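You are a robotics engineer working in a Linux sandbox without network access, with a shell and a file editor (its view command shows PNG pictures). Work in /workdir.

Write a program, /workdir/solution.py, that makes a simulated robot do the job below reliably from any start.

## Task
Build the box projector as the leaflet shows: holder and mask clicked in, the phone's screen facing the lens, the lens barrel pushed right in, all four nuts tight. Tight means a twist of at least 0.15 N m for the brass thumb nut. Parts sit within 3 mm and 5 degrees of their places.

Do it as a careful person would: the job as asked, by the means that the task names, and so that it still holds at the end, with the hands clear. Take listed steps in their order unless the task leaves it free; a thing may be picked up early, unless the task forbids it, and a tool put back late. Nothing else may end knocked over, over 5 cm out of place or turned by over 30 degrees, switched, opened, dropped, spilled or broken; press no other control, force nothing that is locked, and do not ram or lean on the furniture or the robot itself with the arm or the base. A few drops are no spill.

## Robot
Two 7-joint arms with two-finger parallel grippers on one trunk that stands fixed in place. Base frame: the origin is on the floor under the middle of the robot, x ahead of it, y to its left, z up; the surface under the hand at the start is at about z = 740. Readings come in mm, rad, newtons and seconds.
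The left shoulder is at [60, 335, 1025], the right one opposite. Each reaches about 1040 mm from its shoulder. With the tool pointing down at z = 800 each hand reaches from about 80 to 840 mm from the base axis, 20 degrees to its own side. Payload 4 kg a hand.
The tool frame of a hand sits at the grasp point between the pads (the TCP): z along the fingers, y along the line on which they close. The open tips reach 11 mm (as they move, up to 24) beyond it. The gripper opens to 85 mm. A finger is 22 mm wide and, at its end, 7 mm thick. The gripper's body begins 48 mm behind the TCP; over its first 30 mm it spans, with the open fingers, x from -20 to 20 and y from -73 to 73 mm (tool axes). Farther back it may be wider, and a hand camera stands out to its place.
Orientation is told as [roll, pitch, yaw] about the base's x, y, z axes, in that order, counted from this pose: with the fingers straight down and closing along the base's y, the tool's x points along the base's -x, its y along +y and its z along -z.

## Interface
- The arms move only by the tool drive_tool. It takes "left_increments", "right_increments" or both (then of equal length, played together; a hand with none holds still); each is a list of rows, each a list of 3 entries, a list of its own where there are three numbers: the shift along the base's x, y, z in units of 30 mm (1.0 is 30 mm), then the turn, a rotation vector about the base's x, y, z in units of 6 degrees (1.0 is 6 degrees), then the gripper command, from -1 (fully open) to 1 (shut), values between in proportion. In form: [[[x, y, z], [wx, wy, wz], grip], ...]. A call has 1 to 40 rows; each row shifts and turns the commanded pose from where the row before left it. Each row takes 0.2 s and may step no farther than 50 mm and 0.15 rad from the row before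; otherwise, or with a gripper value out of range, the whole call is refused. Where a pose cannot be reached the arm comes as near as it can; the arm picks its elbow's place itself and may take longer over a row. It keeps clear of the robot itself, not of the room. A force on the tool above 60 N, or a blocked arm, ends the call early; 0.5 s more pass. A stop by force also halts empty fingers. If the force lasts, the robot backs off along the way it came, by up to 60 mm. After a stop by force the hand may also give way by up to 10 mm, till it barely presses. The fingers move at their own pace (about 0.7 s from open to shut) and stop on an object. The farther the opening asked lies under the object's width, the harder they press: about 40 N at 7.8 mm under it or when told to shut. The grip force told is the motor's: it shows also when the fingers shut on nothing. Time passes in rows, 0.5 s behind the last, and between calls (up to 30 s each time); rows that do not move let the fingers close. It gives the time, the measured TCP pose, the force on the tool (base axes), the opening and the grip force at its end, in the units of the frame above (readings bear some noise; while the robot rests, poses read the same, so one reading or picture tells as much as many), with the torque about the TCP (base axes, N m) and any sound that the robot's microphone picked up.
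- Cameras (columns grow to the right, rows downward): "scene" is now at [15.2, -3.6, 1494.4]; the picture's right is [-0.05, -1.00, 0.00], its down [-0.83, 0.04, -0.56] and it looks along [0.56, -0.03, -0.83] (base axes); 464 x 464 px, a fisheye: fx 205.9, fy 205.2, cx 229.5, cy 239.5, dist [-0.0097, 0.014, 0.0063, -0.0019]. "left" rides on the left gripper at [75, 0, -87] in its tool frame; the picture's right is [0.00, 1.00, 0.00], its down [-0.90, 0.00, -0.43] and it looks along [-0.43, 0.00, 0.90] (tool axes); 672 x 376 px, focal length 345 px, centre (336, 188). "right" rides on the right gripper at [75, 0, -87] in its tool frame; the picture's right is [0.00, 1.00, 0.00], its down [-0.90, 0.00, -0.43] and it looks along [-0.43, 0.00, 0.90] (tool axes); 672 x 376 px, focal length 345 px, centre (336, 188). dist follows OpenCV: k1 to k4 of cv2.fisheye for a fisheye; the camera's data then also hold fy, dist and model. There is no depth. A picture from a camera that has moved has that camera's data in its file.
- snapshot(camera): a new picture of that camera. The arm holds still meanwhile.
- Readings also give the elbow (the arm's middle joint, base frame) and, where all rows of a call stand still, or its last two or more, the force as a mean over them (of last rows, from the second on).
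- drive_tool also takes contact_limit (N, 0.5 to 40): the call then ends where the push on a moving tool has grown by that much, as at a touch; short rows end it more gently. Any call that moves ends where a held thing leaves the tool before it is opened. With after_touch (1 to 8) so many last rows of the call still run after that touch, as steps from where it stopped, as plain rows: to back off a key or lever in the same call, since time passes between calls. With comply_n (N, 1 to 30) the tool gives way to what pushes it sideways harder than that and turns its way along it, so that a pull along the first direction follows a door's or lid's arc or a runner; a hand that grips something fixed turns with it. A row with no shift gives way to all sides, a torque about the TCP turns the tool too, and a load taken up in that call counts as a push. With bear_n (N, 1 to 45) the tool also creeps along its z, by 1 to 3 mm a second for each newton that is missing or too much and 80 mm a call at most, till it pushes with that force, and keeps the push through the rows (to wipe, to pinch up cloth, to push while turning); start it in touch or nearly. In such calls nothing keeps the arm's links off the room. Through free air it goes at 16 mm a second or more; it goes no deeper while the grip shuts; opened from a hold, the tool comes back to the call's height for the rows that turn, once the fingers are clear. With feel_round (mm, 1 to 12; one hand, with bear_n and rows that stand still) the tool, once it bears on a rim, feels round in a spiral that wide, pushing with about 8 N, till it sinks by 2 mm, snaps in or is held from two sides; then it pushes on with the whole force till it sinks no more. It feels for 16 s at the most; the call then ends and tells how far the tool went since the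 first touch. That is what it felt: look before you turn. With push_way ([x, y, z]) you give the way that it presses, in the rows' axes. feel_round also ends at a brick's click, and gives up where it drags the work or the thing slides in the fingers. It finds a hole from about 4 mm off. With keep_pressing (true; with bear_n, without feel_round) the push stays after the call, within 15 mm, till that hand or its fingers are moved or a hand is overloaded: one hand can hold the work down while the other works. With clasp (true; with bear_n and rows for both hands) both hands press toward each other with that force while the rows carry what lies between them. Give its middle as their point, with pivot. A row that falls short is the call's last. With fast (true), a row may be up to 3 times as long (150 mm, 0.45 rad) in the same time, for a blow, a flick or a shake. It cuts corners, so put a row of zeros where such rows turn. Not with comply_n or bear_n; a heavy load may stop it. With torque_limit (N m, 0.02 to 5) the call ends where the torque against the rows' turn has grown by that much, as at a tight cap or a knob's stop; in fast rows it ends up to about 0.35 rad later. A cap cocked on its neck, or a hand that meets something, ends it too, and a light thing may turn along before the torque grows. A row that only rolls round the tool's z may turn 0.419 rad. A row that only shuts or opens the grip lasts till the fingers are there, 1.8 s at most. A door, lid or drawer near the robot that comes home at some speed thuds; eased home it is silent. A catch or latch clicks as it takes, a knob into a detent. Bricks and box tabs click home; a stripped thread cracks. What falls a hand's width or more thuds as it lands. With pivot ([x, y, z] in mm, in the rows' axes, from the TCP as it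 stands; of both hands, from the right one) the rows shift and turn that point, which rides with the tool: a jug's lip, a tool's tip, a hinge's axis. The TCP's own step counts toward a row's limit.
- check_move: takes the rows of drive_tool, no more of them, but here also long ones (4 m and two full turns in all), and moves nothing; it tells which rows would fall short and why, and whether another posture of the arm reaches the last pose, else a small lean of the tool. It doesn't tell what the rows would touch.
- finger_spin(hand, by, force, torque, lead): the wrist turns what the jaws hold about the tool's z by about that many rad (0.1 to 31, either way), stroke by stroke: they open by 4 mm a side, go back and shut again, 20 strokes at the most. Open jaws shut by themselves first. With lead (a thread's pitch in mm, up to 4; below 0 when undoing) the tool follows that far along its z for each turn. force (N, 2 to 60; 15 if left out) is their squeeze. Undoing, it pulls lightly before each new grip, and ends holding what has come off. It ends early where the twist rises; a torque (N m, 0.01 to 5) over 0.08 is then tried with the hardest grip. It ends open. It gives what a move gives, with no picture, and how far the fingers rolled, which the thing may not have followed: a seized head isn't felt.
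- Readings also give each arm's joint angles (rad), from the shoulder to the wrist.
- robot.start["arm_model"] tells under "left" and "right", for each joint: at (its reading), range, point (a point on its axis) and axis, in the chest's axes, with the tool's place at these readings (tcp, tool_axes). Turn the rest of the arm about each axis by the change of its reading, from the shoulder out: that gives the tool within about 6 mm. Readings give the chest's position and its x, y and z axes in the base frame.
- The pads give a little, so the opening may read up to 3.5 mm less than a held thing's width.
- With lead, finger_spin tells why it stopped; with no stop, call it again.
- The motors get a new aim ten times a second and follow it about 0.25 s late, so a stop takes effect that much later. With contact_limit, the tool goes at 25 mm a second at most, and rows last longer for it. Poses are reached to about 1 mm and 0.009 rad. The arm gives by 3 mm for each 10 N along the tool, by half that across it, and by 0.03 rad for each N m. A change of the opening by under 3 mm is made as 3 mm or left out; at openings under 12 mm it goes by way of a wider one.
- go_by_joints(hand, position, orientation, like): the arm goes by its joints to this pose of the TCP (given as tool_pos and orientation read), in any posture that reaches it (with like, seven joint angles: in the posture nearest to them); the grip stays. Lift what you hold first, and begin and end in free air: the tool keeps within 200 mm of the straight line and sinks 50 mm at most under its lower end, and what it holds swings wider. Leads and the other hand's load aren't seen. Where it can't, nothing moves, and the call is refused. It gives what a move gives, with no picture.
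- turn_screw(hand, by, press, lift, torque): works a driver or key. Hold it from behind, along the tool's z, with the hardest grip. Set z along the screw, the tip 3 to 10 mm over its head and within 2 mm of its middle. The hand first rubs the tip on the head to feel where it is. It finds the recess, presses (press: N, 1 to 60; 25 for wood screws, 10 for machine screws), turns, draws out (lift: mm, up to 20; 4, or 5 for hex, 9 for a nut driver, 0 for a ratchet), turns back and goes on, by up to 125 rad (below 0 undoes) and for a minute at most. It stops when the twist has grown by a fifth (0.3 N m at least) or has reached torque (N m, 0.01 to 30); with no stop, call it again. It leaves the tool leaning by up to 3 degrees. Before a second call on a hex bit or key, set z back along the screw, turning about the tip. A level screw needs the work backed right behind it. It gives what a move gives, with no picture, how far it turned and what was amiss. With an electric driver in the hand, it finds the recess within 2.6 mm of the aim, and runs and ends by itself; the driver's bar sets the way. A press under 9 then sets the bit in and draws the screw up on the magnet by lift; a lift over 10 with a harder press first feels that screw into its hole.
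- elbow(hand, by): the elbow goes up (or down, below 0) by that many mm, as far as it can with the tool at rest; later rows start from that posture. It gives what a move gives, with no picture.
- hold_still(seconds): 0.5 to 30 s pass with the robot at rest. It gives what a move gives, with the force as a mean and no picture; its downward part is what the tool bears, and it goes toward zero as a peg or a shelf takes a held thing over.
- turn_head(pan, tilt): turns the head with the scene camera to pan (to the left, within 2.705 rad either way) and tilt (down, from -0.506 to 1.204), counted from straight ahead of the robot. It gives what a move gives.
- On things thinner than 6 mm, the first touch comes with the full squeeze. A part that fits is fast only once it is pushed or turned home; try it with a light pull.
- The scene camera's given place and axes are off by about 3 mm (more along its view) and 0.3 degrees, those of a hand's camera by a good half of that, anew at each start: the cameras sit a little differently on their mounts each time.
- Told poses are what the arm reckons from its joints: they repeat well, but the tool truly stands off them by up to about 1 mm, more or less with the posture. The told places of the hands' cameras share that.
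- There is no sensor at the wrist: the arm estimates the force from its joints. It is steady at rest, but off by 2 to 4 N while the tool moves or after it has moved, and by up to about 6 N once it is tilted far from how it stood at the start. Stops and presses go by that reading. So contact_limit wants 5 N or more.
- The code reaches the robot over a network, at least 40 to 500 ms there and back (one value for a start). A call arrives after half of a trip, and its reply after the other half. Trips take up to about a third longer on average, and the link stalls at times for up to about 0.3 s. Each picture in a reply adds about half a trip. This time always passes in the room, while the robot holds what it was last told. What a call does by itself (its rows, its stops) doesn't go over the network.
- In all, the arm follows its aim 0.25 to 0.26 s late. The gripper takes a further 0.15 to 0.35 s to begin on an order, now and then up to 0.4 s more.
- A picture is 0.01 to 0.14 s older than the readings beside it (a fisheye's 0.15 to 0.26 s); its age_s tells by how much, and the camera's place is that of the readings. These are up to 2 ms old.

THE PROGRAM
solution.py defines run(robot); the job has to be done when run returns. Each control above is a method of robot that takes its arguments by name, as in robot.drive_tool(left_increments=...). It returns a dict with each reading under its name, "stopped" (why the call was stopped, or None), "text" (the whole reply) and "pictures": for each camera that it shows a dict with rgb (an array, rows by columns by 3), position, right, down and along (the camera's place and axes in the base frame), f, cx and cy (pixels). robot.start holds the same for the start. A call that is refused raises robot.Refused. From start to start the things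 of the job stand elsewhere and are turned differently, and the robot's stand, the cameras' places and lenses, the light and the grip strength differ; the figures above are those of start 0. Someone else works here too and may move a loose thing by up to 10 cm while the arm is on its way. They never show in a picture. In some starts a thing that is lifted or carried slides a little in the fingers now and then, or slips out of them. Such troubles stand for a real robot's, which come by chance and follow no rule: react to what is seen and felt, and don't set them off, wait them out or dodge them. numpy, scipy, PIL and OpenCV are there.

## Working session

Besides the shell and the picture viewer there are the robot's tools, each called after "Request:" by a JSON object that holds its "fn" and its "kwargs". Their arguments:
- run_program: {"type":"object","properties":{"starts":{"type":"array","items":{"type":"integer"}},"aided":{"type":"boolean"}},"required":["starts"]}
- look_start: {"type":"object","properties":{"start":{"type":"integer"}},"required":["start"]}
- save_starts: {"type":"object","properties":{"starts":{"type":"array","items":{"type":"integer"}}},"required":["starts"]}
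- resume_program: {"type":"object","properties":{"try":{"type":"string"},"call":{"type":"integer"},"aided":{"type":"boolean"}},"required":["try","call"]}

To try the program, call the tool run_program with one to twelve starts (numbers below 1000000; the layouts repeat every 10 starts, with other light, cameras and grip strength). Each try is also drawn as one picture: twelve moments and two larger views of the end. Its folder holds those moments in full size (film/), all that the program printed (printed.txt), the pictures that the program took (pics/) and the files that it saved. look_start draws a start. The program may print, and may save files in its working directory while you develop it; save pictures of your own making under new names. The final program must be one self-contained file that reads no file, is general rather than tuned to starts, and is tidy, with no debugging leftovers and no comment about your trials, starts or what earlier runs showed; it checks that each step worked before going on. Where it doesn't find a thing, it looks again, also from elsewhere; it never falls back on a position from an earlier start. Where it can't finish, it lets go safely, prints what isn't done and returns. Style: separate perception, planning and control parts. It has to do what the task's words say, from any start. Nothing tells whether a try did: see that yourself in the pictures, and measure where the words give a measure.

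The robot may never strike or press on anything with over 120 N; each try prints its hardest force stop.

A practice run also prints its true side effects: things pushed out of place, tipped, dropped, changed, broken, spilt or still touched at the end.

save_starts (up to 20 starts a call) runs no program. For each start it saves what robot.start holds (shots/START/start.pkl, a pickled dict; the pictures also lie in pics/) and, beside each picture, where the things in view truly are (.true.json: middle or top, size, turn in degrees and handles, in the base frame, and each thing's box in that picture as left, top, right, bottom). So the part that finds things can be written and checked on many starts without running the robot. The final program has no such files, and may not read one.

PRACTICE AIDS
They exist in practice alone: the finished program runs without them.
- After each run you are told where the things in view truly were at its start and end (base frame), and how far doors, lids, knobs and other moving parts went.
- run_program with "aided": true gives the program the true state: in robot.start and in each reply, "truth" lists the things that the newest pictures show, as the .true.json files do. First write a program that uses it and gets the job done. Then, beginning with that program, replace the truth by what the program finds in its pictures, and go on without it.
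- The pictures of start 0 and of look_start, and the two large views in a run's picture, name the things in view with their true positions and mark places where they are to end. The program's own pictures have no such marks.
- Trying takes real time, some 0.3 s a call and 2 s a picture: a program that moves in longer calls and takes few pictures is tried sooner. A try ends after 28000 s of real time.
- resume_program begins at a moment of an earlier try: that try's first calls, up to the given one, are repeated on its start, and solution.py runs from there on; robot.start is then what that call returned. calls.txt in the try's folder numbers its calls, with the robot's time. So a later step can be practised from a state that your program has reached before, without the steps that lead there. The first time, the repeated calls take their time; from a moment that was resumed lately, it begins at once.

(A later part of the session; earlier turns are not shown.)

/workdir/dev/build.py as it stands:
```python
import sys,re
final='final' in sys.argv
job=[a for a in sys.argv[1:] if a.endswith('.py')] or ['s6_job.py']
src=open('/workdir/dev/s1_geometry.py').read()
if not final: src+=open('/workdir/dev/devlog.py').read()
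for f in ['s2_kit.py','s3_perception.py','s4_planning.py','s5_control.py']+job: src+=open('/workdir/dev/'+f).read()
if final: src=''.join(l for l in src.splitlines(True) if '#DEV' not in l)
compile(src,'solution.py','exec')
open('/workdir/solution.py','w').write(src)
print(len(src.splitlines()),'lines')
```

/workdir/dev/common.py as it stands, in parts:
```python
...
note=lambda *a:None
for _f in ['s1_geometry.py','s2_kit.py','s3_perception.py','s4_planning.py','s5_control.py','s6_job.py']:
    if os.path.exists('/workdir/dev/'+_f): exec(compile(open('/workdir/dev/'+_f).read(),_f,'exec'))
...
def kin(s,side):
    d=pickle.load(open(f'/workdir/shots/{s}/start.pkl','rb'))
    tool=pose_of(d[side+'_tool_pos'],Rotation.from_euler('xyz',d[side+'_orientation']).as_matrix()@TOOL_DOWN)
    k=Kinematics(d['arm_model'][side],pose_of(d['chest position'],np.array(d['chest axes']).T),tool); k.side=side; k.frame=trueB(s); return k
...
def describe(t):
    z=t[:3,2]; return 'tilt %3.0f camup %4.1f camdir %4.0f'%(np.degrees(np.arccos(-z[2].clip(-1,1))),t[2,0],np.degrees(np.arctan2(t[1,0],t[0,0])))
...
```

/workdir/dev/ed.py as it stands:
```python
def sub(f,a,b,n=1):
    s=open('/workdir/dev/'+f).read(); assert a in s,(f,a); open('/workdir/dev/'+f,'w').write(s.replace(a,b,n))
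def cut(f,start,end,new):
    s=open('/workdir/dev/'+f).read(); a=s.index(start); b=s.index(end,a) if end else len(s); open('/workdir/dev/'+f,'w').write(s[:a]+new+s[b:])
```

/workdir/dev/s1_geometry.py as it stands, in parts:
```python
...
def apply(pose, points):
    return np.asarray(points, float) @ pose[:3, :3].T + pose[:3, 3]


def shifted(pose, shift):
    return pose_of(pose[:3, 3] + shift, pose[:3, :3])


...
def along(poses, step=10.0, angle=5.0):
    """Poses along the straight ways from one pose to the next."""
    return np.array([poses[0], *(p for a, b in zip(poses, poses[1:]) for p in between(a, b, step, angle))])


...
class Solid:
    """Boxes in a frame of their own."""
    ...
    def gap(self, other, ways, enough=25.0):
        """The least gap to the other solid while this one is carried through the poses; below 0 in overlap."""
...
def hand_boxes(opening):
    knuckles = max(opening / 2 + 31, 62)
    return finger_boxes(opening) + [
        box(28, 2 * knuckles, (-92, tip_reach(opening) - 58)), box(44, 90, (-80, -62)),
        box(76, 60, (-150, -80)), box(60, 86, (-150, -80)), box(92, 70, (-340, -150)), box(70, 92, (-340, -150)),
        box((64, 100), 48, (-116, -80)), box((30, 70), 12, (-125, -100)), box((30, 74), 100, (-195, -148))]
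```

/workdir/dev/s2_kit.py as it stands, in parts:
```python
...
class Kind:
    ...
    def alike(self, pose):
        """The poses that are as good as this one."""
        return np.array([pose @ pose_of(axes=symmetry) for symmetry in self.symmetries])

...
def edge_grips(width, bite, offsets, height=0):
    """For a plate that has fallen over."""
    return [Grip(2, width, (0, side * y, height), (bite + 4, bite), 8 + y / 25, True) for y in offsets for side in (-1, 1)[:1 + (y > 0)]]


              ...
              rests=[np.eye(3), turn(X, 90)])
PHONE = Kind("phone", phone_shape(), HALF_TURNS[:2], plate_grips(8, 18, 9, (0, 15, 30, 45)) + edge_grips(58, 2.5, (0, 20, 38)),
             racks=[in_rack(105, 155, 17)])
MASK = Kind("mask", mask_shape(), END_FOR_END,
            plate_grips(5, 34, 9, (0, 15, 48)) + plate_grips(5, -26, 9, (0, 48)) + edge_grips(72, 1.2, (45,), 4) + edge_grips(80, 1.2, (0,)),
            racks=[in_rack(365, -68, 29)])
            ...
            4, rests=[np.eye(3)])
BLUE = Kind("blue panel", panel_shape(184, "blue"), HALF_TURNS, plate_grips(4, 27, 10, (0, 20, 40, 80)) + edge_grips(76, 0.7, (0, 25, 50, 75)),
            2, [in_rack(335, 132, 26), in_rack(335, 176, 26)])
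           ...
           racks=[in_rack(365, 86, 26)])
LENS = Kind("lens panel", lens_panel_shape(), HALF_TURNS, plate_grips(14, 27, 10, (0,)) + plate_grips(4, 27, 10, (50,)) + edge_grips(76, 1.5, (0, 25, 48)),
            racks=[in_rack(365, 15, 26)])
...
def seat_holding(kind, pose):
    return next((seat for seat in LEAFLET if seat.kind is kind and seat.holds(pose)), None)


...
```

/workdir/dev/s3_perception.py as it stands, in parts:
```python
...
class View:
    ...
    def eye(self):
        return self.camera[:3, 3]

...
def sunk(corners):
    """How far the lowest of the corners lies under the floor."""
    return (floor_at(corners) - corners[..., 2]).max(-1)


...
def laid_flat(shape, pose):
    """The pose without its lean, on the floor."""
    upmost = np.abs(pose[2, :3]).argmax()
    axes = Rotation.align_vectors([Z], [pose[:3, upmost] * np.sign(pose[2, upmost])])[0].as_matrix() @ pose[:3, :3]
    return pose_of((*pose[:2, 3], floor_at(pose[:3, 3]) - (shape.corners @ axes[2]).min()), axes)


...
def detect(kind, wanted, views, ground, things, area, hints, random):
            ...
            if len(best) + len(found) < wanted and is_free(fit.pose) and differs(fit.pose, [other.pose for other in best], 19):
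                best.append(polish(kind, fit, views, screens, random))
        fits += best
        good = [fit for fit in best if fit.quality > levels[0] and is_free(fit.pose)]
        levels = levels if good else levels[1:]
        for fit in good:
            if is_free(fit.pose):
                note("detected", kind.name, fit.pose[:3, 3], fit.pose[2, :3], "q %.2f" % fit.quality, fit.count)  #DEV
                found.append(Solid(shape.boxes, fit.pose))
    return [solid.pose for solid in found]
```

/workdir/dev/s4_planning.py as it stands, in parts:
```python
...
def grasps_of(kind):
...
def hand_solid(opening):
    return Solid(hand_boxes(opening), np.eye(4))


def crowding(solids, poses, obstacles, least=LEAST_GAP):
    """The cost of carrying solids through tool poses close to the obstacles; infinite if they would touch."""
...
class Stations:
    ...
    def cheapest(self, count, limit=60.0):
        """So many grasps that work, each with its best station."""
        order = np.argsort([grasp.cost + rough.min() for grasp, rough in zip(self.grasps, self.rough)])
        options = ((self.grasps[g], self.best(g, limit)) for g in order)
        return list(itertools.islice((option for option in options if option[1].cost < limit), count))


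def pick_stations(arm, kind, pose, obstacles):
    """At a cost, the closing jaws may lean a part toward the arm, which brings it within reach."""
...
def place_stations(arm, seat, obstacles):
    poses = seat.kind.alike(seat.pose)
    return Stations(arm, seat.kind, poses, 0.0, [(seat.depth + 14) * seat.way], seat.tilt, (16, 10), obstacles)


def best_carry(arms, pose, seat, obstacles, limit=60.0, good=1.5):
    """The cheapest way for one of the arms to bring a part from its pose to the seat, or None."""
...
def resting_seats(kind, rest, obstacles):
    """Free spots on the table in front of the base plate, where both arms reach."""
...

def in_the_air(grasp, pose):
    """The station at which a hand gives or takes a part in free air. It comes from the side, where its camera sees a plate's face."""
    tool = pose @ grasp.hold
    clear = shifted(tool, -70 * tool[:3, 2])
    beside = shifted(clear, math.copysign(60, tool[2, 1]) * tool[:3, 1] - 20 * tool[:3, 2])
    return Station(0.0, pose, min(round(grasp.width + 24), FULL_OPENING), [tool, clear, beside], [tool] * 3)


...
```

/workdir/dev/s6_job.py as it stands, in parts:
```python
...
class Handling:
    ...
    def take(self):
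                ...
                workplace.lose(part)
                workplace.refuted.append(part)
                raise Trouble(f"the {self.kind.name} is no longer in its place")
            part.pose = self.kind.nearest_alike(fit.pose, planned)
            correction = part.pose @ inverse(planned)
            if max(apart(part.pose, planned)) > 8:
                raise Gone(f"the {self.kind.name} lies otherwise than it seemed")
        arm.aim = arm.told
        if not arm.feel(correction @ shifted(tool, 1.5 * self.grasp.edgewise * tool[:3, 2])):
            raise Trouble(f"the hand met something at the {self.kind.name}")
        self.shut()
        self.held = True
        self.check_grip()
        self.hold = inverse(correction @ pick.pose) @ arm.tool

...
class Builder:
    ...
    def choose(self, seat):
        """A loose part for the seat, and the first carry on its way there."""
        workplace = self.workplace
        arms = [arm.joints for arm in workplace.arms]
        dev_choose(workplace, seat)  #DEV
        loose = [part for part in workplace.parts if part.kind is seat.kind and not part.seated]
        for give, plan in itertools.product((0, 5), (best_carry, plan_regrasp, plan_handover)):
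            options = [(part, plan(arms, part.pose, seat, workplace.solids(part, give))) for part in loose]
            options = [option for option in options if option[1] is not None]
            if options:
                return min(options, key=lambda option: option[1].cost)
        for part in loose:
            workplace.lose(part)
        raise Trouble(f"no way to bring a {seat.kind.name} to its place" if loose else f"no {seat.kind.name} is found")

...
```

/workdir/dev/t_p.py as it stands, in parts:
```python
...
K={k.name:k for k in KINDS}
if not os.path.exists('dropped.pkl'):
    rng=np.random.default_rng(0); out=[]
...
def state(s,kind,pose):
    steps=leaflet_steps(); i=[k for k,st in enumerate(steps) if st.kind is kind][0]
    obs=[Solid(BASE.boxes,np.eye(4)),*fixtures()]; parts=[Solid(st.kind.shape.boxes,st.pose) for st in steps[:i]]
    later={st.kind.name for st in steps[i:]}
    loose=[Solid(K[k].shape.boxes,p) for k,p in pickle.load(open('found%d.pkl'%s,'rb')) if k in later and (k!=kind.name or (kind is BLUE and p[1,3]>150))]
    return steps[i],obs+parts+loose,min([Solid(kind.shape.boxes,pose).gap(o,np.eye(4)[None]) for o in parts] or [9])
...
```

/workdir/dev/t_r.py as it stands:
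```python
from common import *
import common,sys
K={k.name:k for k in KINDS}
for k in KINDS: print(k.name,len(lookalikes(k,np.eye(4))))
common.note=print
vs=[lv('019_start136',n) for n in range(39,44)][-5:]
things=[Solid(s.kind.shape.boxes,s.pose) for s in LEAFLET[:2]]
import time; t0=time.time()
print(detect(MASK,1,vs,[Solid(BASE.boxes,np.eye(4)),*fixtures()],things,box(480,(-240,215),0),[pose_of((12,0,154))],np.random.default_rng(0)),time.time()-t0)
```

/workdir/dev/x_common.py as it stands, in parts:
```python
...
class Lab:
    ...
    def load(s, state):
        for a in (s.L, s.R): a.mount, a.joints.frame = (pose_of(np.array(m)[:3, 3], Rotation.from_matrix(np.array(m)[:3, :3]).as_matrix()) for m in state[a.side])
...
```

```bash
cd /workdir/dev; export OMP_NUM_THREADS=1; python - <<'EOF'
from ed import *
sub('s2_kit.py','edge_grips(58, 2.5,','edge_grips(58, 1.5,')
sub('s2_kit.py','edge_grips(72, 1.2,','edge_grips(72, 0.2,')
sub('s2_kit.py','edge_grips(80, 1.2,','edge_grips(80, 0.2,')
sub('s2_kit.py','edge_grips(76, 0.7,','edge_grips(76, -0.3,',2)
sub('s2_kit.py','edge_grips(76, 1.5,','edge_grips(76, 0.5,')
sub('s2_kit.py','(bite + 4, bite)','(bite + 5, bite)')
sub('s6_job.py','1.5 * self.grasp.edgewise','2.5 * self.grasp.edgewise')
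EOF
cat > t_s.py <<'EOF'
from t_p import *
for s,n,name,pose in pickle.load(open('dropped.pkl','rb')):
    if '%d:%d'%(s,n) not in ('3:19','9:13'): continue
    kind=K[name]; arms=[kin(s,'left'),kin(s,'right')]; seat,obs,g=state(s,kind,pose)
    print(name,pose)
    for giver,taker in itertools.permutations(arms):
        picks=pick_stations(giver,kind,pose,obs).cheapest(16); places=place_stations(taker,seat,obs).cheapest(30)
        print(giver.side,len(picks),len(places))
        for g,p in picks: print('  pick',g.width,g.hold[:3,3],g.hold[:3,2],round(g.cost+p.cost,1),describe(p.laden[0]))
        for g,p in places[:12]: print('  place',g.width,g.hold[:3,3],g.hold[:3,2],round(g.cost+p.cost,1),describe(p.laden[0]))
        nc=0
        for (g,p),(t,q) in itertools.product(picks,places):
            for same in kind.alike(np.eye(4)):
                st=[in_the_air(x,np.eye(4)) for x in (g,dataclasses.replace(t,hold=same@t.hold))]
                nc+=not any(crowding([hand_solid(m.opening)], along(m.empty[:2]), [Solid(hand_boxes(s_.opening), s_.empty[0])], 7) == np.inf for s_,m in (st,st[::-1]))
        print('  clash-free',nc)
EOF
python t_s.py; python t_p.py 3:54,8:54
```

```text
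nut [[  -0.93   -0.37    0.   -155.59]
 [  -0.37    0.93   -0.    -53.7 ]
 [  -0.     -0.     -1.     -5.54]
 [   0.      0.      0.      1.  ]]
left 10 0
  pick 24.5 [  0.     0.   -22.13] [-0.  0.  1.] 3.7 tilt   0 camup  0.0 camdir    6
  pick 24.5 [  0.     0.   -22.13] [-0.  0.  1.] 3.7 tilt   0 camup  0.0 camdir    6
  pick 24.5 [  3.02   0.   -21.93] [-0.13  0.    0.99] 10.3 tilt   7 camup  0.1 camdir -174
  pick 24.5 [ -3.02   0.   -21.93] [0.13 0.   0.99] 10.3 tilt   7 camup  0.1 camdir -174
  pick 24.5 [  3.02   0.   -21.93] [-0.13  0.    0.99] 14.3 tilt   7 camup -0.1 camdir   -9
  pick 24.5 [ -3.02   0.   -21.93] [0.13 0.   0.99] 14.3 tilt   7 camup -0.1 camdir   -9
  pick 24.5 [  5.99   0.   -21.34] [-0.26  0.    0.97] 10.8 tilt  15 camup  0.3 camdir   51
  pick 24.5 [ -5.99   0.   -21.34] [0.26 0.   0.97] 10.8 tilt  15 camup  0.3 camdir   51
  pick 24.5 [  5.99   0.   -21.34] [-0.26  0.    0.97] 12.3 tilt  15 camup -0.3 camdir -129
  pick 24.5 [ -5.99   0.   -21.34] [0.26 0.   0.97] 12.3 tilt  15 camup -0.3 camdir -129
  clash-free 0
right 0 4
  place 24.5 [ 0.    0.   20.63] [ 0.  0. -1.] 11.5 tilt   0 camup  0.0 camdir  180
  place 24.5 [ 0.    0.   20.63] [ 0.  0. -1.] 10.9 tilt   0 camup  0.0 camdir   90
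  place 24.5 [ 0.    0.   24.13] [ 0.  0. -1.] 10.9 tilt   0 camup  0.0 camdir  180
  place 24.5 [ 0.    0.   24.13] [ 0.  0. -1.] 10.3 tilt   0 camup  0.0 camdir   75
  clash-free 0
lens panel [[ -0.05  -0.22  -0.97 163.79]
 [ -0.05  -0.97   0.23  17.22]
 [ -1.     0.06   0.04  -2.47]
 [  0.     0.     0.     1.  ]]
left 16 30
  pick 76 [  8.76 -22.65   0.  ] [-0.97 -0.26  0.  ] 37.3 tilt  22 camup  0.4 camdir   76
  pick 76 [ 8.76 22.65  0.  ] [-0.97  0.26  0.  ] 37.3 tilt  22 camup  0.4 camdir   76
  pick 76 [ -8.76 -22.65   0.  ] [ 0.97 -0.26  0.  ] 37.3 tilt  22 camup  0.4 camdir   76
  pick 76 [-8.76 22.65  0.  ] [0.97 0.26 0.  ] 37.3 tilt  22 camup  0.4 camdir   76
  pick 76 [  8.76 -22.65   0.  ] [-0.97 -0.26  0.  ] 38.4 tilt  22 camup -0.4 camdir -104
  pick 76 [ 8.76 22.65  0.  ] [-0.97  0.26  0.  ] 38.4 tilt  22 camup -0.4 camdir -104
  pick 76 [ -8.76 -22.65   0.  ] [ 0.97 -0.26  0.  ] 38.4 tilt  22 camup -0.4 camdir -104
  pick 76 [-8.76 22.65  0.  ] [0.97 0.26 0.  ] 38.4 tilt  22 camup -0.4 camdir -104
  pick 76 [-13.95   1.84   0.  ] [ 0.99 -0.13  0.  ] 20.6 tilt   5 camup  0.1 camdir   77
  pick 76 [-13.95  -1.84   0.  ] [0.99 0.13 0.  ] 20.6 tilt   5 camup  0.1 camdir   77
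  pick 76 [13.95 -1.84  0.  ] [-0.99  0.13  0.  ] 20.6 tilt   5 camup  0.1 camdir   77
  pick 76 [13.95  1.84  0.  ] [-0.99 -0.13  0.  ] 20.6 tilt   5 camup  0.1 camdir   77
  pick 76 [ 13.   -19.62   0.  ] [-0.92 -0.38  0.  ] 23.7 tilt  19 camup  0.3 camdir   76
  pick 76 [-13.    19.62   0.  ] [0.92 0.38 0.  ] 23.7 tilt  19 camup  0.3 camdir   76
  pick 76 [-13.   -19.62   0.  ] [ 0.92 -0.38  0.  ] 23.7 tilt  19 camup  0.3 camdir   76
  pick 76 [13.   19.62  0.  ] [-0.92  0.38  0.  ] 23.7 tilt  19 camup  0.3 camdir   76
  place 14 [ 0.    0.   41.49] [ 0.  0. -1.] 0.6 tilt   0 camup  0.0 camdir   90
  place 14 [ 0.    0.   41.49] [ 0.  0. -1.] 0.6 tilt   0 camup  0.0 camdir   90
  place 14 [ 0.   -1.89 41.36] [ 0.    0.13 -0.99] 0.7 tilt   8 camup  0.1 camdir   90
  place 14 [ 0.    1.89 41.36] [ 0.   -0.13 -0.99] 0.7 tilt   8 camup  0.1 camdir   90
  place 14 [ 0.   -1.89 41.36] [ 0.    0.13 -0.99] 0.9 tilt   8 camup -0.1 camdir   90
  place 14 [ 0.    1.89 41.36] [ 0.   -0.13 -0.99] 0.9 tilt   8 camup -0.1 camdir   90
  place 14 [ 0.    3.75 40.99] [ 0.   -0.26 -0.97] 1.1 tilt  15 camup  0.3 camdir   90
  place 14 [ 0.   -3.75 40.99] [ 0.    0.26 -0.97] 1.1 tilt  15 camup  0.3 camdir   90
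  place 14 [ 0.    5.54 40.38] [ 0.   -0.38 -0.92] 1.8 tilt  23 camup  0.4 camdir   90
  place 14 [ 0.   -5.54 40.38] [ 0.    0.38 -0.92] 1.8 tilt  23 camup  0.4 camdir   90
  place 14 [ 0.    3.75 40.99] [ 0.   -0.26 -0.97] 1.6 tilt  15 camup -0.3 camdir   90
  place 14 [ 0.   -3.75 40.99] [ 0.    0.26 -0.97] 1.6 tilt  15 camup -0.3 camdir   90
  clash-free 0
right 16 30
  pick 76 [  8.76 -22.65   0.  ] [-0.97 -0.26  0.  ] 37.5 tilt  22 camup  0.4 camdir   76
  pick 76 [ -8.76 -22.65   0.  ] [ 0.97 -0.26  0.  ] 37.5 tilt  22 camup  0.4 camdir   76
  pick 76 [-8.76 22.65  0.  ] [0.97 0.26 0.  ] 37.5 tilt  22 camup  0.4 camdir   76
  pick 76 [ 8.76 22.65  0.  ] [-0.97  0.26  0.  ] 37.5 tilt  22 camup  0.4 camdir   76
  pick 76 [14.07 -0.    0.  ] [-1.  0.  0.] 16.4 tilt   4 camup -0.1 camdir   77
  pick 76 [14.07 -0.    0.  ] [-1.  0.  0.] 16.4 tilt   4 camup -0.1 camdir   77
  pick 76 [-14.07   0.     0.  ] [1. 0. 0.] 16.4 tilt   4 camup -0.1 camdir   77
  pick 76 [-14.07   0.     0.  ] [1. 0. 0.] 16.4 tilt   4 camup -0.1 camdir   77
  pick 76 [13.95 -1.84  0.  ] [-0.99  0.13  0.  ] 18.2 tilt   5 camup  0.1 camdir   77
  pick 76 [-13.95  -1.84   0.  ] [0.99 0.13 0.  ] 18.2 tilt   5 camup  0.1 camdir   77
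  pick 76 [-13.95   1.84   0.  ] [ 0.99 -0.13  0.  ] 18.2 tilt   5 camup  0.1 camdir   77
  pick 76 [13.95  1.84  0.  ] [-0.99 -0.13  0.  ] 18.2 tilt   5 camup  0.1 camdir   77
  pick 76 [  8.76 -22.65   0.  ] [-0.97 -0.26  0.  ] 38.0 tilt  22 camup -0.4 camdir -104
  pick 76 [ -8.76 -22.65   0.  ] [ 0.97 -0.26  0.  ] 38.0 tilt  22 camup -0.4 camdir -104
  pick 76 [ 8.76 22.65  0.  ] [-0.97  0.26  0.  ] 38.0 tilt  22 camup -0.4 camdir -104
  pick 76 [-8.76 22.65  0.  ] [0.97 0.26 0.  ] 38.0 tilt  22 camup -0.4 camdir -104
  place 14 [ 0.    0.   41.49] [ 0.  0. -1.] 0.9 tilt   0 camup  0.0 camdir   90
  place 14 [ 0.    0.   41.49] [ 0.  0. -1.] 0.9 tilt   0 camup  0.0 camdir   90
  place 14 [ 0.   -1.89 41.36] [ 0.    0.13 -0.99] 0.9 tilt   8 camup  0.1 camdir   90
  place 14 [ 0.    1.89 41.36] [ 0.   -0.13 -0.99] 0.9 tilt   8 camup  0.1 camdir   90
  place 14 [ 0.   -1.89 41.36] [ 0.    0.13 -0.99] 1.6 tilt   8 camup -0.1 camdir  -90
  place 14 [ 0.    1.89 41.36] [ 0.   -0.13 -0.99] 1.6 tilt   8 camup -0.1 camdir  -90
  place 14 [ 0.    3.75 40.99] [ 0.   -0.26 -0.97] 1.2 tilt  15 camup  0.3 camdir   90
  place 14 [ 0.   -3.75 40.99] [ 0.    0.26 -0.97] 1.2 tilt  15 camup  0.3 camdir   90
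  place 14 [ 0.    5.54 40.38] [ 0.   -0.38 -0.92] 1.8 tilt  23 camup  0.4 camdir   90
  place 14 [ 0.   -5.54 40.38] [ 0.    0.38 -0.92] 1.8 tilt  23 camup  0.4 camdir   90
  place 14 [ 0.    3.75 40.99] [ 0.   -0.26 -0.97] 2.0 tilt  15 camup -0.3 camdir  -90
  place 14 [ 0.   -3.75 40.99] [ 0.    0.26 -0.97] 2.0 tilt  15 camup -0.3 camdir  -90
  clash-free 0
3:54 mask [66. 10.  2.] [-1.  0. -0.]  NONE picks [0, 0] 0.9 1.2s
8:54 mask [264.  45.   7.] [ 1.   0.1 -0.2]  NONE picks [0, 0] 0.0 6.3s
```

```bash
cd /workdir/dev; export OMP_NUM_THREADS=1; python - <<'EOF'
from ed import *
sub('s4_planning.py','def in_the_air(','''def plan_clearing(arms, pose, seat, obstacles):
    """A carry that only brings the part out onto the free table, where more grasps are possible; or None."""
    stops = resting_seats(seat.kind, laid_flat(seat.kind.shape, pose)[:3, :3], obstacles)
    return next(filter(None, (best_carry(arms, pose, stop, obstacles) for stop in stops)), None)


def in_the_air(''')
sub('s6_job.py','(best_carry, plan_regrasp, plan_handover))','(best_carry, plan_regrasp, plan_handover, plan_clearing))')
EOF
cat > t_s.py <<'EOF'
from t_p import *
for s,n,name,pose in pickle.load(open('dropped.pkl','rb')):
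    if '%d:%d'%(s,n) not in ('3:19','9:13','3:54'): continue
    kind=K[name]; arms=[kin(s,'left'),kin(s,'right')]; seat,obs,g=state(s,kind,pose)
    print(name,pose)
    c=plan_clearing(arms,pose,seat,obs)
    if c:
        print(c.arm.side,c.cost,c.place.pose)
        for plan in (best_carry,plan_regrasp,plan_handover):
            d=plan(arms,c.place.pose,seat,obs); print(plan.__name__,d and d.cost)
    else:
        for g in grasps_of(kind):
            t=pose@g.hold
            if g.edgewise and t[2,2]<-.99: print(g.width,t[:3,3],[round(hand_solid(round(g.width)).gap(o,t[None]),1) for o in obs],[round(hand_solid(85).gap(o,t[None]),1) for o in obs+[Solid(kind.shape.boxes,pose)]])
EOF
python t_s.py
```

```text
nut [[  -0.93   -0.37    0.   -155.59]
 [  -0.37    0.93   -0.    -53.7 ]
 [  -0.     -0.     -1.     -5.54]
 [   0.      0.      0.      1.  ]]
left 5.3370320468130545 [[  -0.99   -0.11    0.      0.  ]
 [  -0.11    0.99   -0.   -157.3 ]
 [   0.     -0.     -1.    -14.  ]
 [   0.      0.      0.      1.  ]]
best_carry None
plan_regrasp None
plan_handover 13.658140780815463
mask [[-0.01 -0.18  0.98 66.25]
 [ 0.01  0.98  0.18 10.19]
 [-1.    0.01 -0.01  1.58]
 [ 0.    0.    0.    1.  ]]
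72 [ 78.5  -33.38  11.87] [np.float64(-3.9), np.float64(16.7), np.float64(7.7), np.float64(24.5), 25.0, 25.0, 25.0, 25.0, 25.0, 25.0, 25.0, 25.0, 25.0, 25.0, 25.0, 25.0, 25.0, 25.0, 25.0, 25.0, 25.0] [np.float64(0.8), np.float64(21.3), np.float64(12.3), 25.0, 25.0, 25.0, 25.0, 25.0, 25.0, 25.0, 25.0, 25.0, 25.0, 25.0, 25.0, 25.0, 25.0, 25.0, 25.0, 25.0, 25.0, np.float64(6.2)]
72 [ 78.54 -33.42  16.87] [np.float64(0.8), np.float64(21.7), np.float64(12.7), np.float64(24.5), 25.0, 25.0, 25.0, 25.0, 25.0, 25.0, 25.0, 25.0, 25.0, 25.0, 25.0, 25.0, 25.0, 25.0, 25.0, 25.0, 25.0] [np.float64(5.7), 25.0, np.float64(17.3), 25.0, 25.0, 25.0, 25.0, 25.0, 25.0, 25.0, 25.0, 25.0, 25.0, 25.0, 25.0, 25.0, 25.0, 25.0, 25.0, 25.0, 25.0, np.float64(6.2)]
72 [ 78.76 -34.75  11.76] [np.float64(-5.3), np.float64(15.3), np.float64(6.3), np.float64(24.3), 25.0, 25.0, 25.0, 25.0, 25.0, 25.0, 25.0, 25.0, 25.0, 25.0, 25.0, 25.0, 25.0, 25.0, 25.0, 25.0, 25.0] [np.float64(-0.6), np.float64(19.9), np.float64(10.9), 25.0, 25.0, 25.0, 25.0, 25.0, 25.0, 25.0, 25.0, 25.0, 25.0, 25.0, 25.0, 25.0, 25.0, 25.0, 25.0, 25.0, 25.0, np.float64(6.2)]
72 [ 78.91 -35.43  16.72] [np.float64(-0.3), np.float64(20.2), np.float64(11.2), np.float64(24.8), 25.0, 25.0, 25.0, 25.0, 25.0, 25.0, 25.0, 25.0, 25.0, 25.0, 25.0, 25.0, 25.0, 25.0, 25.0, 25.0, 25.0] [np.float64(1.9), np.float64(24.8), np.float64(15.8), 25.0, 25.0, 25.0, 25.0, 25.0, 25.0, 25.0, 25.0, 25.0, 25.0, 25.0, 25.0, 25.0, 25.0, 25.0, 25.0, 25.0, 25.0, np.float64(6.5)]
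72 [ 78.25 -32.01  11.79] [np.float64(-5.1), np.float64(15.4), np.float64(6.4), np.float64(23.9), 25.0, 25.0, 25.0, 25.0, 25.0, 25.0, 25.0, 25.0, 25.0, 25.0, 25.0, 25.0, 25.0, 25.0, 25.0, 25.0, 25.0] [np.float64(-0.4), np.float64(20.1), np.float64(11.1), 25.0, 25.0, 25.0, 25.0, 25.0, 25.0, 25.0, 25.0, 25.0, 25.0, 25.0, 25.0, 25.0, 25.0, 25.0, 25.0, 25.0, 25.0, np.float64(5.7)]
72 [ 78.16 -31.4   16.75] [np.float64(-0.6), np.float64(20.4), np.float64(11.4), np.float64(24.5), 25.0, 25.0, 25.0, 25.0, 25.0, 25.0, 25.0, 25.0, 25.0, 25.0, 25.0, 25.0, 25.0, 25.0, 25.0, 25.0, 25.0] [np.float64(4.2), 25.0, np.float64(16.0), 25.0, 25.0, 25.0, 25.0, 25.0, 25.0, 25.0, 25.0, 25.0, 25.0, 25.0, 25.0, 25.0, 25.0, 25.0, 25.0, 25.0, 25.0, np.float64(5.7)]
72 [ 78.5  -33.38  11.87] [np.float64(-3.9), np.float64(16.7), np.float64(7.7), np.float64(24.5), 25.0, 25.0, 25.0, 25.0, 25.0, 25.0, 25.0, 25.0, 25.0, 25.0, 25.0, 25.0, 25.0, 25.0, 25.0, 25.0, 25.0] [np.float64(0.8), np.float64(21.3), np.float64(12.3), 25.0, 25.0, 25.0, 25.0, 25.0, 25.0, 25.0, 25.0, 25.0, 25.0, 25.0, 25.0, 25.0, 25.0, 25.0, 25.0, 25.0, 25.0, np.float64(6.2)]
72 [ 78.54 -33.42  16.87] [np.float64(0.8), np.float64(21.7), np.float64(12.7), np.float64(24.5), 25.0, 25.0, 25.0, 25.0, 25.0, 25.0, 25.0, 25.0, 25.0, 25.0, 25.0, 25.0, 25.0, 25.0, 25.0, 25.0, 25.0] [np.float64(5.7), 25.0, np.float64(17.3), 25.0, 25.0, 25.0, 25.0, 25.0, 25.0, 25.0, 25.0, 25.0, 25.0, 25.0, 25.0, 25.0, 25.0, 25.0, 25.0, 25.0, 25.0, np.float64(6.2)]
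72 [ 78.76 -34.75  11.76] [np.float64(-5.3), np.float64(15.3), np.float64(6.3), np.float64(24.3), 25.0, 25.0, 25.0, 25.0, 25.0, 25.0, 25.0, 25.0, 25.0, 25.0, 25.0, 25.0, 25.0, 25.0, 25.0, 25.0, 25.0] [np.float64(-0.6), np.float64(19.9), np.float64(10.9), 25.0, 25.0, 25.0, 25.0, 25.0, 25.0, 25.0, 25.0, 25.0, 25.0, 25.0, 25.0, 25.0, 25.0, 25.0, 25.0, 25.0, 25.0, np.float64(6.2)]
72 [ 78.91 -35.43  16.72] [np.float64(-0.3), np.float64(20.2), np.float64(11.2), np.float64(24.8), 25.0, 25.0, 25.0, 25.0, 25.0, 25.0, 25.0, 25.0, 25.0, 25.0, 25.0, 25.0, 25.0, 25.0, 25.0, 25.0, 25.0] [np.float64(1.9), np.float64(24.8), np.float64(15.8), 25.0, 25.0, 25.0, 25.0, 25.0, 25.0, 25.0, 25.0, 25.0, 25.0, 25.0, 25.0, 25.0, 25.0, 25.0, 25.0, 25.0, 25.0, np.float64(6.5)]
72 [ 78.25 -32.01  11.79] [np.float64(-5.1), np.float64(15.4), np.float64(6.4), np.float64(23.9), 25.0, 25.0, 25.0, 25.0, 25.0, 25.0, 25.0, 25.0, 25.0, 25.0, 25.0, 25.0, 25.0, 25.0, 25.0, 25.0, 25.0] [np.float64(-0.4), np.float64(20.1), np.float64(11.1), 25.0, 25.0, 25.0, 25.0, 25.0, 25.0, 25.0, 25.0, 25.0, 25.0, 25.0, 25.0, 25.0, 25.0, 25.0, 25.0, 25.0, 25.0, np.float64(5.7)]
72 [ 78.16 -31.4   16.75] [np.float64(-0.6), np.float64(20.4), np.float64(11.4), np.float64(24.5), 25.0, 25.0, 25.0, 25.0, 25.0, 25.0, 25.0, 25.0, 25.0, 25.0, 25.0, 25.0, 25.0, 25.0, 25.0, 25.0, 25.0] [np.float64(4.2), 25.0, np.float64(16.0), 25.0, 25.0, 25.0, 25.0, 25.0, 25.0, 25.0, 25.0, 25.0, 25.0, 25.0, 25.0, 25.0, 25.0, 25.0, 25.0, 25.0, 25.0, np.float64(5.7)]
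72 [62.   55.09 12.59] [np.float64(-10.8), np.float64(17.4), np.float64(8.4), np.float64(0.5), 25.0, 25.0, 25.0, 25.0, 25.0, 25.0, 25.0, 25.0, 25.0, 25.0, 25.0, 25.0, 25.0, 25.0, 25.0, 25.0, 25.0] [np.float64(-10.8), np.float64(22.0), np.float64(13.0), np.float64(5.1), 25.0, 25.0, 25.0, 25.0, 25.0, 25.0, 25.0, 25.0, 25.0, 25.0, 25.0, 25.0, 25.0, 25.0, 25.0, 25.0, 25.0, np.float64(6.2)]
72 [62.03 55.06 17.59] [np.float64(-9.1), np.float64(22.4), np.float64(13.4), np.float64(5.5), 25.0, 25.0, 25.0, 25.0, 25.0, 25.0, 25.0, 25.0, 25.0, 25.0, 25.0, 25.0, 25.0, 25.0, 25.0, 25.0, 25.0] [np.float64(-9.0), 25.0, np.float64(18.0), np.float64(10.1), 25.0, 25.0, 25.0, 25.0, 25.0, 25.0, 25.0, 25.0, 25.0, 25.0, 25.0, 25.0, 25.0, 25.0, 25.0, 25.0, 25.0, np.float64(6.2)]
72 [62.26 53.72 12.49] [np.float64(-8.6), np.float64(16.0), np.float64(7.0), np.float64(0.3), 25.0, 25.0, 25.0, 25.0, 25.0, 25.0, 25.0, 25.0, 25.0, 25.0, 25.0, 25.0, 25.0, 25.0, 25.0, 25.0, 25.0] [np.float64(-7.6), np.float64(20.6), np.float64(11.6), np.float64(4.8), 25.0, 25.0, 25.0, 25.0, 25.0, 25.0, 25.0, 25.0, 25.0, 25.0, 25.0, 25.0, 25.0, 25.0, 25.0, 25.0, 25.0, np.float64(5.7)]
72 [62.41 53.05 17.44] [np.float64(-8.0), np.float64(21.0), np.float64(12.0), np.float64(5.3), 25.0, 25.0, 25.0, 25.0, 25.0, 25.0, 25.0, 25.0, 25.0, 25.0, 25.0, 25.0, 25.0, 25.0, 25.0, 25.0, 25.0] [np.float64(-7.5), 25.0, np.float64(16.6), np.float64(9.7), 25.0, 25.0, 25.0, 25.0, 25.0, 25.0, 25.0, 25.0, 25.0, 25.0, 25.0, 25.0, 25.0, 25.0, 25.0, 25.0, 25.0, np.float64(5.7)]
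72 [61.74 56.46 12.51] [np.float64(-18.9), np.float64(16.2), np.float64(7.2), np.float64(-0.8), 25.0, 25.0, 25.0, 25.0, 25.0, 25.0, 25.0, 25.0, 25.0, 25.0, 25.0, 25.0, 25.0, 25.0, 25.0, 25.0, 25.0] [np.float64(-18.3), np.float64(20.8), np.float64(11.8), np.float64(3.8), 25.0, 25.0, 25.0, 25.0, 25.0, 25.0, 25.0, 25.0, 25.0, 25.0, 25.0, 25.0, 25.0, 25.0, 25.0, 25.0, 25.0, np.float64(6.2)]
72 [61.66 57.07 17.48] [np.float64(-18.3), np.float64(21.1), np.float64(12.1), np.float64(4.1), 25.0, 25.0, 25.0, 25.0, 25.0, 25.0, 25.0, 25.0, 25.0, 25.0, 25.0, 25.0, 25.0, 25.0, 25.0, 25.0, 25.0] [np.float64(-17.7), 25.0, np.float64(16.8), np.float64(8.8), 25.0, 25.0, 25.0, 25.0, 25.0, 25.0, 25.0, 25.0, 25.0, 25.0, 25.0, 25.0, 25.0, 25.0, 25.0, 25.0, 25.0, np.float64(6.5)]
72 [62.   55.09 12.59] [np.float64(-10.8), np.float64(17.4), np.float64(8.4), np.float64(0.5), 25.0, 25.0, 25.0, 25.0, 25.0, 25.0, 25.0, 25.0, 25.0, 25.0, 25.0, 25.0, 25.0, 25.0, 25.0, 25.0, 25.0] [np.float64(-10.8), np.float64(22.0), np.float64(13.0), np.float64(5.1), 25.0, 25.0, 25.0, 25.0, 25.0, 25.0, 25.0, 25.0, 25.0, 25.0, 25.0, 25.0, 25.0, 25.0, 25.0, 25.0, 25.0, np.float64(6.2)]
72 [62.03 55.06 17.59] [np.float64(-9.1), np.float64(22.4), np.float64(13.4), np.float64(5.5), 25.0, 25.0, 25.0, 25.0, 25.0, 25.0, 25.0, 25.0, 25.0, 25.0, 25.0, 25.0, 25.0, 25.0, 25.0, 25.0, 25.0] [np.float64(-9.0), 25.0, np.float64(18.0), np.float64(10.1), 25.0, 25.0, 25.0, 25.0, 25.0, 25.0, 25.0, 25.0, 25.0, 25.0, 25.0, 25.0, 25.0, 25.0, 25.0, 25.0, 25.0, np.float64(6.2)]
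72 [62.26 53.72 12.49] [np.float64(-8.6), np.float64(16.0), np.float64(7.0), np.float64(0.3), 25.0, 25.0, 25.0, 25.0, 25.0, 25.0, 25.0, 25.0, 25.0, 25.0, 25.0, 25.0, 25.0, 25.0, 25.0, 25.0, 25.0] [np.float64(-7.6), np.float64(20.6), np.float64(11.6), np.float64(4.8), 25.0, 25.0, 25.0, 25.0, 25.0, 25.0, 25.0, 25.0, 25.0, 25.0, 25.0, 25.0, 25.0, 25.0, 25.0, 25.0, 25.0, np.float64(5.7)]
72 [62.41 53.05 17.44] [np.float64(-8.0), np.float64(21.0), np.float64(12.0), np.float64(5.3), 25.0, 25.0, 25.0, 25.0, 25.0, 25.0, 25.0, 25.0, 25.0, 25.0, 25.0, 25.0, 25.0, 25.0, 25.0, 25.0, 25.0] [np.float64(-7.5), 25.0, np.float64(16.6), np.float64(9.7), 25.0, 25.0, 25.0, 25.0, 25.0, 25.0, 25.0, 25.0, 25.0, 25.0, 25.0, 25.0, 25.0, 25.0, 25.0, 25.0, 25.0, np.float64(5.7)]
72 [61.74 56.46 12.51] [np.float64(-18.9), np.float64(16.2), np.float64(7.2), np.float64(-0.8), 25.0, 25.0, 25.0, 25.0, 25.0, 25.0, 25.0, 25.0, 25.0, 25.0, 25.0, 25.0, 25.0, 25.0, 25.0, 25.0, 25.0] [np.float64(-18.3), np.float64(20.8), np.float64(11.8), np.float64(3.8), 25.0, 25.0, 25.0, 25.0, 25.0, 25.0, 25.0, 25.0, 25.0, 25.0, 25.0, 25.0, 25.0, 25.0, 25.0, 25.0, 25.0, np.float64(6.2)]
72 [61.66 57.07 17.48] [np.float64(-18.3), np.float64(21.1), np.float64(12.1), np.float64(4.1), 25.0, 25.0, 25.0, 25.0, 25.0, 25.0, 25.0, 25.0, 25.0, 25.0, 25.0, 25.0, 25.0, 25.0, 25.0, 25.0, 25.0] [np.float64(-17.7), 25.0, np.float64(16.8), np.float64(8.8), 25.0, 25.0, 25.0, 25.0, 25.0, 25.0, 25.0, 25.0, 25.0, 25.0, 25.0, 25.0, 25.0, 25.0, 25.0, 25.0, 25.0, np.float64(6.5)]
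80 [66.3  10.14  9.53] [np.float64(-4.0), np.float64(17.0), np.float64(8.0), 25.0, 25.0, 25.0, 25.0, 25.0, 25.0, 25.0, 25.0, 25.0, 25.0, 25.0, 25.0, 25.0, 25.0, 25.0, 25.0, 25.0, 25.0] [np.float64(-2.0), np.float64(19.0), np.float64(10.0), 25.0, 25.0, 25.0, 25.0, 25.0, 25.0, 25.0, 25.0, 25.0, 25.0, 25.0, 25.0, 25.0, 25.0, 25.0, 25.0, 25.0, 25.0, np.float64(2.5)]
80 [66.34 10.11 14.53] [np.float64(1.0), np.float64(22.0), np.float64(13.0), 25.0, 25.0, 25.0, 25.0, 25.0, 25.0, 25.0, 25.0, 25.0, 25.0, 25.0, 25.0, 25.0, 25.0, 25.0, 25.0, 25.0, 25.0] [np.float64(3.0), np.float64(24.0), np.float64(15.0), 25.0, 25.0, 25.0, 25.0, 25.0, 25.0, 25.0, 25.0, 25.0, 25.0, 25.0, 25.0, 25.0, 25.0, 25.0, 25.0, 25.0, 25.0, np.float64(2.5)]
80 [66.49  9.12  9.46] [np.float64(-5.3), np.float64(15.6), np.float64(6.6), 25.0, 25.0, 25.0, 25.0, 25.0, 25.0, 25.0, 25.0, 25.0, 25.0, 25.0, 25.0, 25.0, 25.0, 25.0, 25.0, 25.0, 25.0] [np.float64(-3.4), np.float64(17.6), np.float64(8.6), 25.0, 25.0, 25.0, 25.0, 25.0, 25.0, 25.0, 25.0, 25.0, 25.0, 25.0, 25.0, 25.0, 25.0, 25.0, 25.0, 25.0, 25.0, np.float64(2.5)]
80 [66.64  8.44 14.41] [np.float64(-0.4), np.float64(20.6), np.float64(11.6), 25.0, 25.0, 25.0, 25.0, 25.0, 25.0, 25.0, 25.0, 25.0, 25.0, 25.0, 25.0, 25.0, 25.0, 25.0, 25.0, 25.0, 25.0] [np.float64(1.6), np.float64(22.5), np.float64(13.5), 25.0, 25.0, 25.0, 25.0, 25.0, 25.0, 25.0, 25.0, 25.0, 25.0, 25.0, 25.0, 25.0, 25.0, 25.0, 25.0, 25.0, 25.0, np.float64(2.5)]
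80 [66.11 11.16  9.47] [np.float64(-5.2), np.float64(15.8), np.float64(6.8), 25.0, 25.0, 25.0, 25.0, 25.0, 25.0, 25.0, 25.0, 25.0, 25.0, 25.0, 25.0, 25.0, 25.0, 25.0, 25.0, 25.0, 25.0] [np.float64(-3.2), np.float64(17.8), np.float64(8.8), 25.0, 25.0, 25.0, 25.0, 25.0, 25.0, 25.0, 25.0, 25.0, 25.0, 25.0, 25.0, 25.0, 25.0, 25.0, 25.0, 25.0, 25.0, np.float64(2.5)]
80 [66.02 11.77 14.44] [np.float64(-0.2), np.float64(20.8), np.float64(11.8), 25.0, 25.0, 25.0, 25.0, 25.0, 25.0, 25.0, 25.0, 25.0, 25.0, 25.0, 25.0, 25.0, 25.0, 25.0, 25.0, 25.0, 25.0] [np.float64(1.7), np.float64(22.7), np.float64(13.7), 25.0, 25.0, 25.0, 25.0, 25.0, 25.0, 25.0, 25.0, 25.0, 25.0, 25.0, 25.0, 25.0, 25.0, 25.0, 25.0, 25.0, 25.0, np.float64(2.5)]
80 [66.3  10.14  9.53] [np.float64(-4.0), np.float64(17.0), np.float64(8.0), 25.0, 25.0, 25.0, 25.0, 25.0, 25.0, 25.0, 25.0, 25.0, 25.0, 25.0, 25.0, 25.0, 25.0, 25.0, 25.0, 25.0, 25.0] [np.float64(-2.0), np.float64(19.0), np.float64(10.0), 25.0, 25.0, 25.0, 25.0, 25.0, 25.0, 25.0, 25.0, 25.0, 25.0, 25.0, 25.0, 25.0, 25.0, 25.0, 25.0, 25.0, 25.0, np.float64(2.5)]
80 [66.34 10.11 14.53] [np.float64(1.0), np.float64(22.0), np.float64(13.0), 25.0, 25.0, 25.0, 25.0, 25.0, 25.0, 25.0, 25.0, 25.0, 25.0, 25.0, 25.0, 25.0, 25.0, 25.0, 25.0, 25.0, 25.0] [np.float64(3.0), np.float64(24.0), np.float64(15.0), 25.0, 25.0, 25.0, 25.0, 25.0, 25.0, 25.0, 25.0, 25.0, 25.0, 25.0, 25.0, 25.0, 25.0, 25.0, 25.0, 25.0, 25.0, np.float64(2.5)]
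80 [66.49  9.12  9.46] [np.float64(-9.0), np.float64(15.6), np.float64(6.6), 25.0, 25.0, 25.0, 25.0, 25.0, 25.0, 25.0, 25.0, 25.0, 25.0, 25.0, 25.0, 25.0, 25.0, 25.0, 25.0, 25.0, 25.0] [np.float64(-9.0), np.float64(17.6), np.float64(8.6), 25.0, 25.0, 25.0, 25.0, 25.0, 25.0, 25.0, 25.0, 25.0, 25.0, 25.0, 25.0, 25.0, 25.0, 25.0, 25.0, 25.0, 25.0, np.float64(2.5)]
80 [66.64  8.44 14.41] [np.float64(-4.0), np.float64(20.6), np.float64(11.6), 25.0, 25.0, 25.0, 25.0, 25.0, 25.0, 25.0, 25.0, 25.0, 25.0, 25.0, 25.0, 25.0, 25.0, 25.0, 25.0, 25.0, 25.0] [np.float64(-4.0), np.float64(22.5), np.float64(13.5), 25.0, 25.0, 25.0, 25.0, 25.0, 25.0, 25.0, 25.0, 25.0, 25.0, 25.0, 25.0, 25.0, 25.0, 25.0, 25.0, 25.0, 25.0, np.float64(2.5)]
80 [66.11 11.16  9.47] [np.float64(-5.2), np.float64(15.8), np.float64(6.8), 25.0, 25.0, 25.0, 25.0, 25.0, 25.0, 25.0, 25.0, 25.0, 25.0, 25.0, 25.0, 25.0, 25.0, 25.0, 25.0, 25.0, 25.0] [np.float64(-3.2), np.float64(17.8), np.float64(8.8), 25.0, 25.0, 25.0, 25.0, 25.0, 25.0, 25.0, 25.0, 25.0, 25.0, 25.0, 25.0, 25.0, 25.0, 25.0, 25.0, 25.0, 25.0, np.float64(2.5)]
80 [66.02 11.77 14.44] [np.float64(-0.2), np.float64(20.8), np.float64(11.8), 25.0, 25.0, 25.0, 25.0, 25.0, 25.0, 25.0, 25.0, 25.0, 25.0, 25.0, 25.0, 25.0, 25.0, 25.0, 25.0, 25.0, 25.0] [np.float64(1.7), np.float64(22.7), np.float64(13.7), 25.0, 25.0, 25.0, 25.0, 25.0, 25.0, 25.0, 25.0, 25.0, 25.0, 25.0, 25.0, 25.0, 25.0, 25.0, 25.0, 25.0, 25.0, np.float64(2.5)]
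lens panel [[ -0.05  -0.22  -0.97 163.79]
 [ -0.05  -0.97   0.23  17.22]
 [ -1.     0.06   0.04  -2.47]
 [  0.     0.     0.     1.  ]]
right 18.495950094956918 [[  -0.     -0.23   -0.97    0.  ]
 [  -0.     -0.97    0.23 -218.2 ]
 [  -1.      0.     -0.    -14.  ]
 [   0.      0.      0.      1.  ]]
best_carry None
plan_regrasp None
plan_handover 20.002026790927378
```

```bash
cd /workdir/dev; export OMP_NUM_THREADS=1; python - <<'EOF'
from ed import *
sub('s3_perception.py','''                found.append(Solid(shape.boxes, fit.pose))
''','''                rise = 0 if seat_holding(kind, fit.pose) else np.clip(sunk(apply(fit.pose, shape.corners)), 0, 1.5)
                found.append(Solid(shape.boxes, shifted(fit.pose, rise * Z)))
''')
EOF
python build.py; cat mockall; (python mock.py 7 2>&1 | tail -2) & python mock.py 8 2>&1 | tail -2; wait; python t_r.py | tail -6 | cut -c1-200
```

```text
2382 lines
#!/bin/bash
one(){ i=$1; mkdir -p /tmp/m$i; sed "s#/tmp/mock#/tmp/m$i#g" /workdir/dev/mock.py > /tmp/mock$i.py; echo "$i: $(python /tmp/mock$i.py $i 2>&1 | tail -5 | tr '\n' ' ') watches $(grep -c watch /tmp/m$i/log.txt) carries $(grep -c CARRY /tmp/m$i/log.txt) $(grep 'TROUBLE\|GAVE' /tmp/m$i/log.txt | head -3)"; }
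export -f one; echo ${@:-0 1 2 3 4 5 6 7 8 9} | tr ' ' '\n' | xargs -P2 -I{} bash -c 'one {}'
The projector is built.
dry run ok 749 calls 1347 s
The projector is built.
dry run ok 815 calls 1485 s
  fits [([12.0, 0.0, 31.0], 0.8), ([12.0, 0.0, 31.0], 0.69), ([12.0, 0.0, 31.0], 0.69), ([12.0, 0.0, 40.0], np.float64(0.63)), ([12.0, 0.0, 40.0], np.float64(0.62)), ([12.0, 0.0, 40.0], np.float64(0.6
detected mask [11.81  0.17 31.49] [0. 0. 1.] q 0.80 1607
[array([[ 1.  ,  0.  , -0.  , 11.81],
       [-0.  ,  1.  , -0.  ,  0.17],
       [ 0.  ,  0.  ,  1.  , 31.49],
       [ 0.  ,  0.  ,  0.  ,  1.  ]])] 6.085691928863525
```

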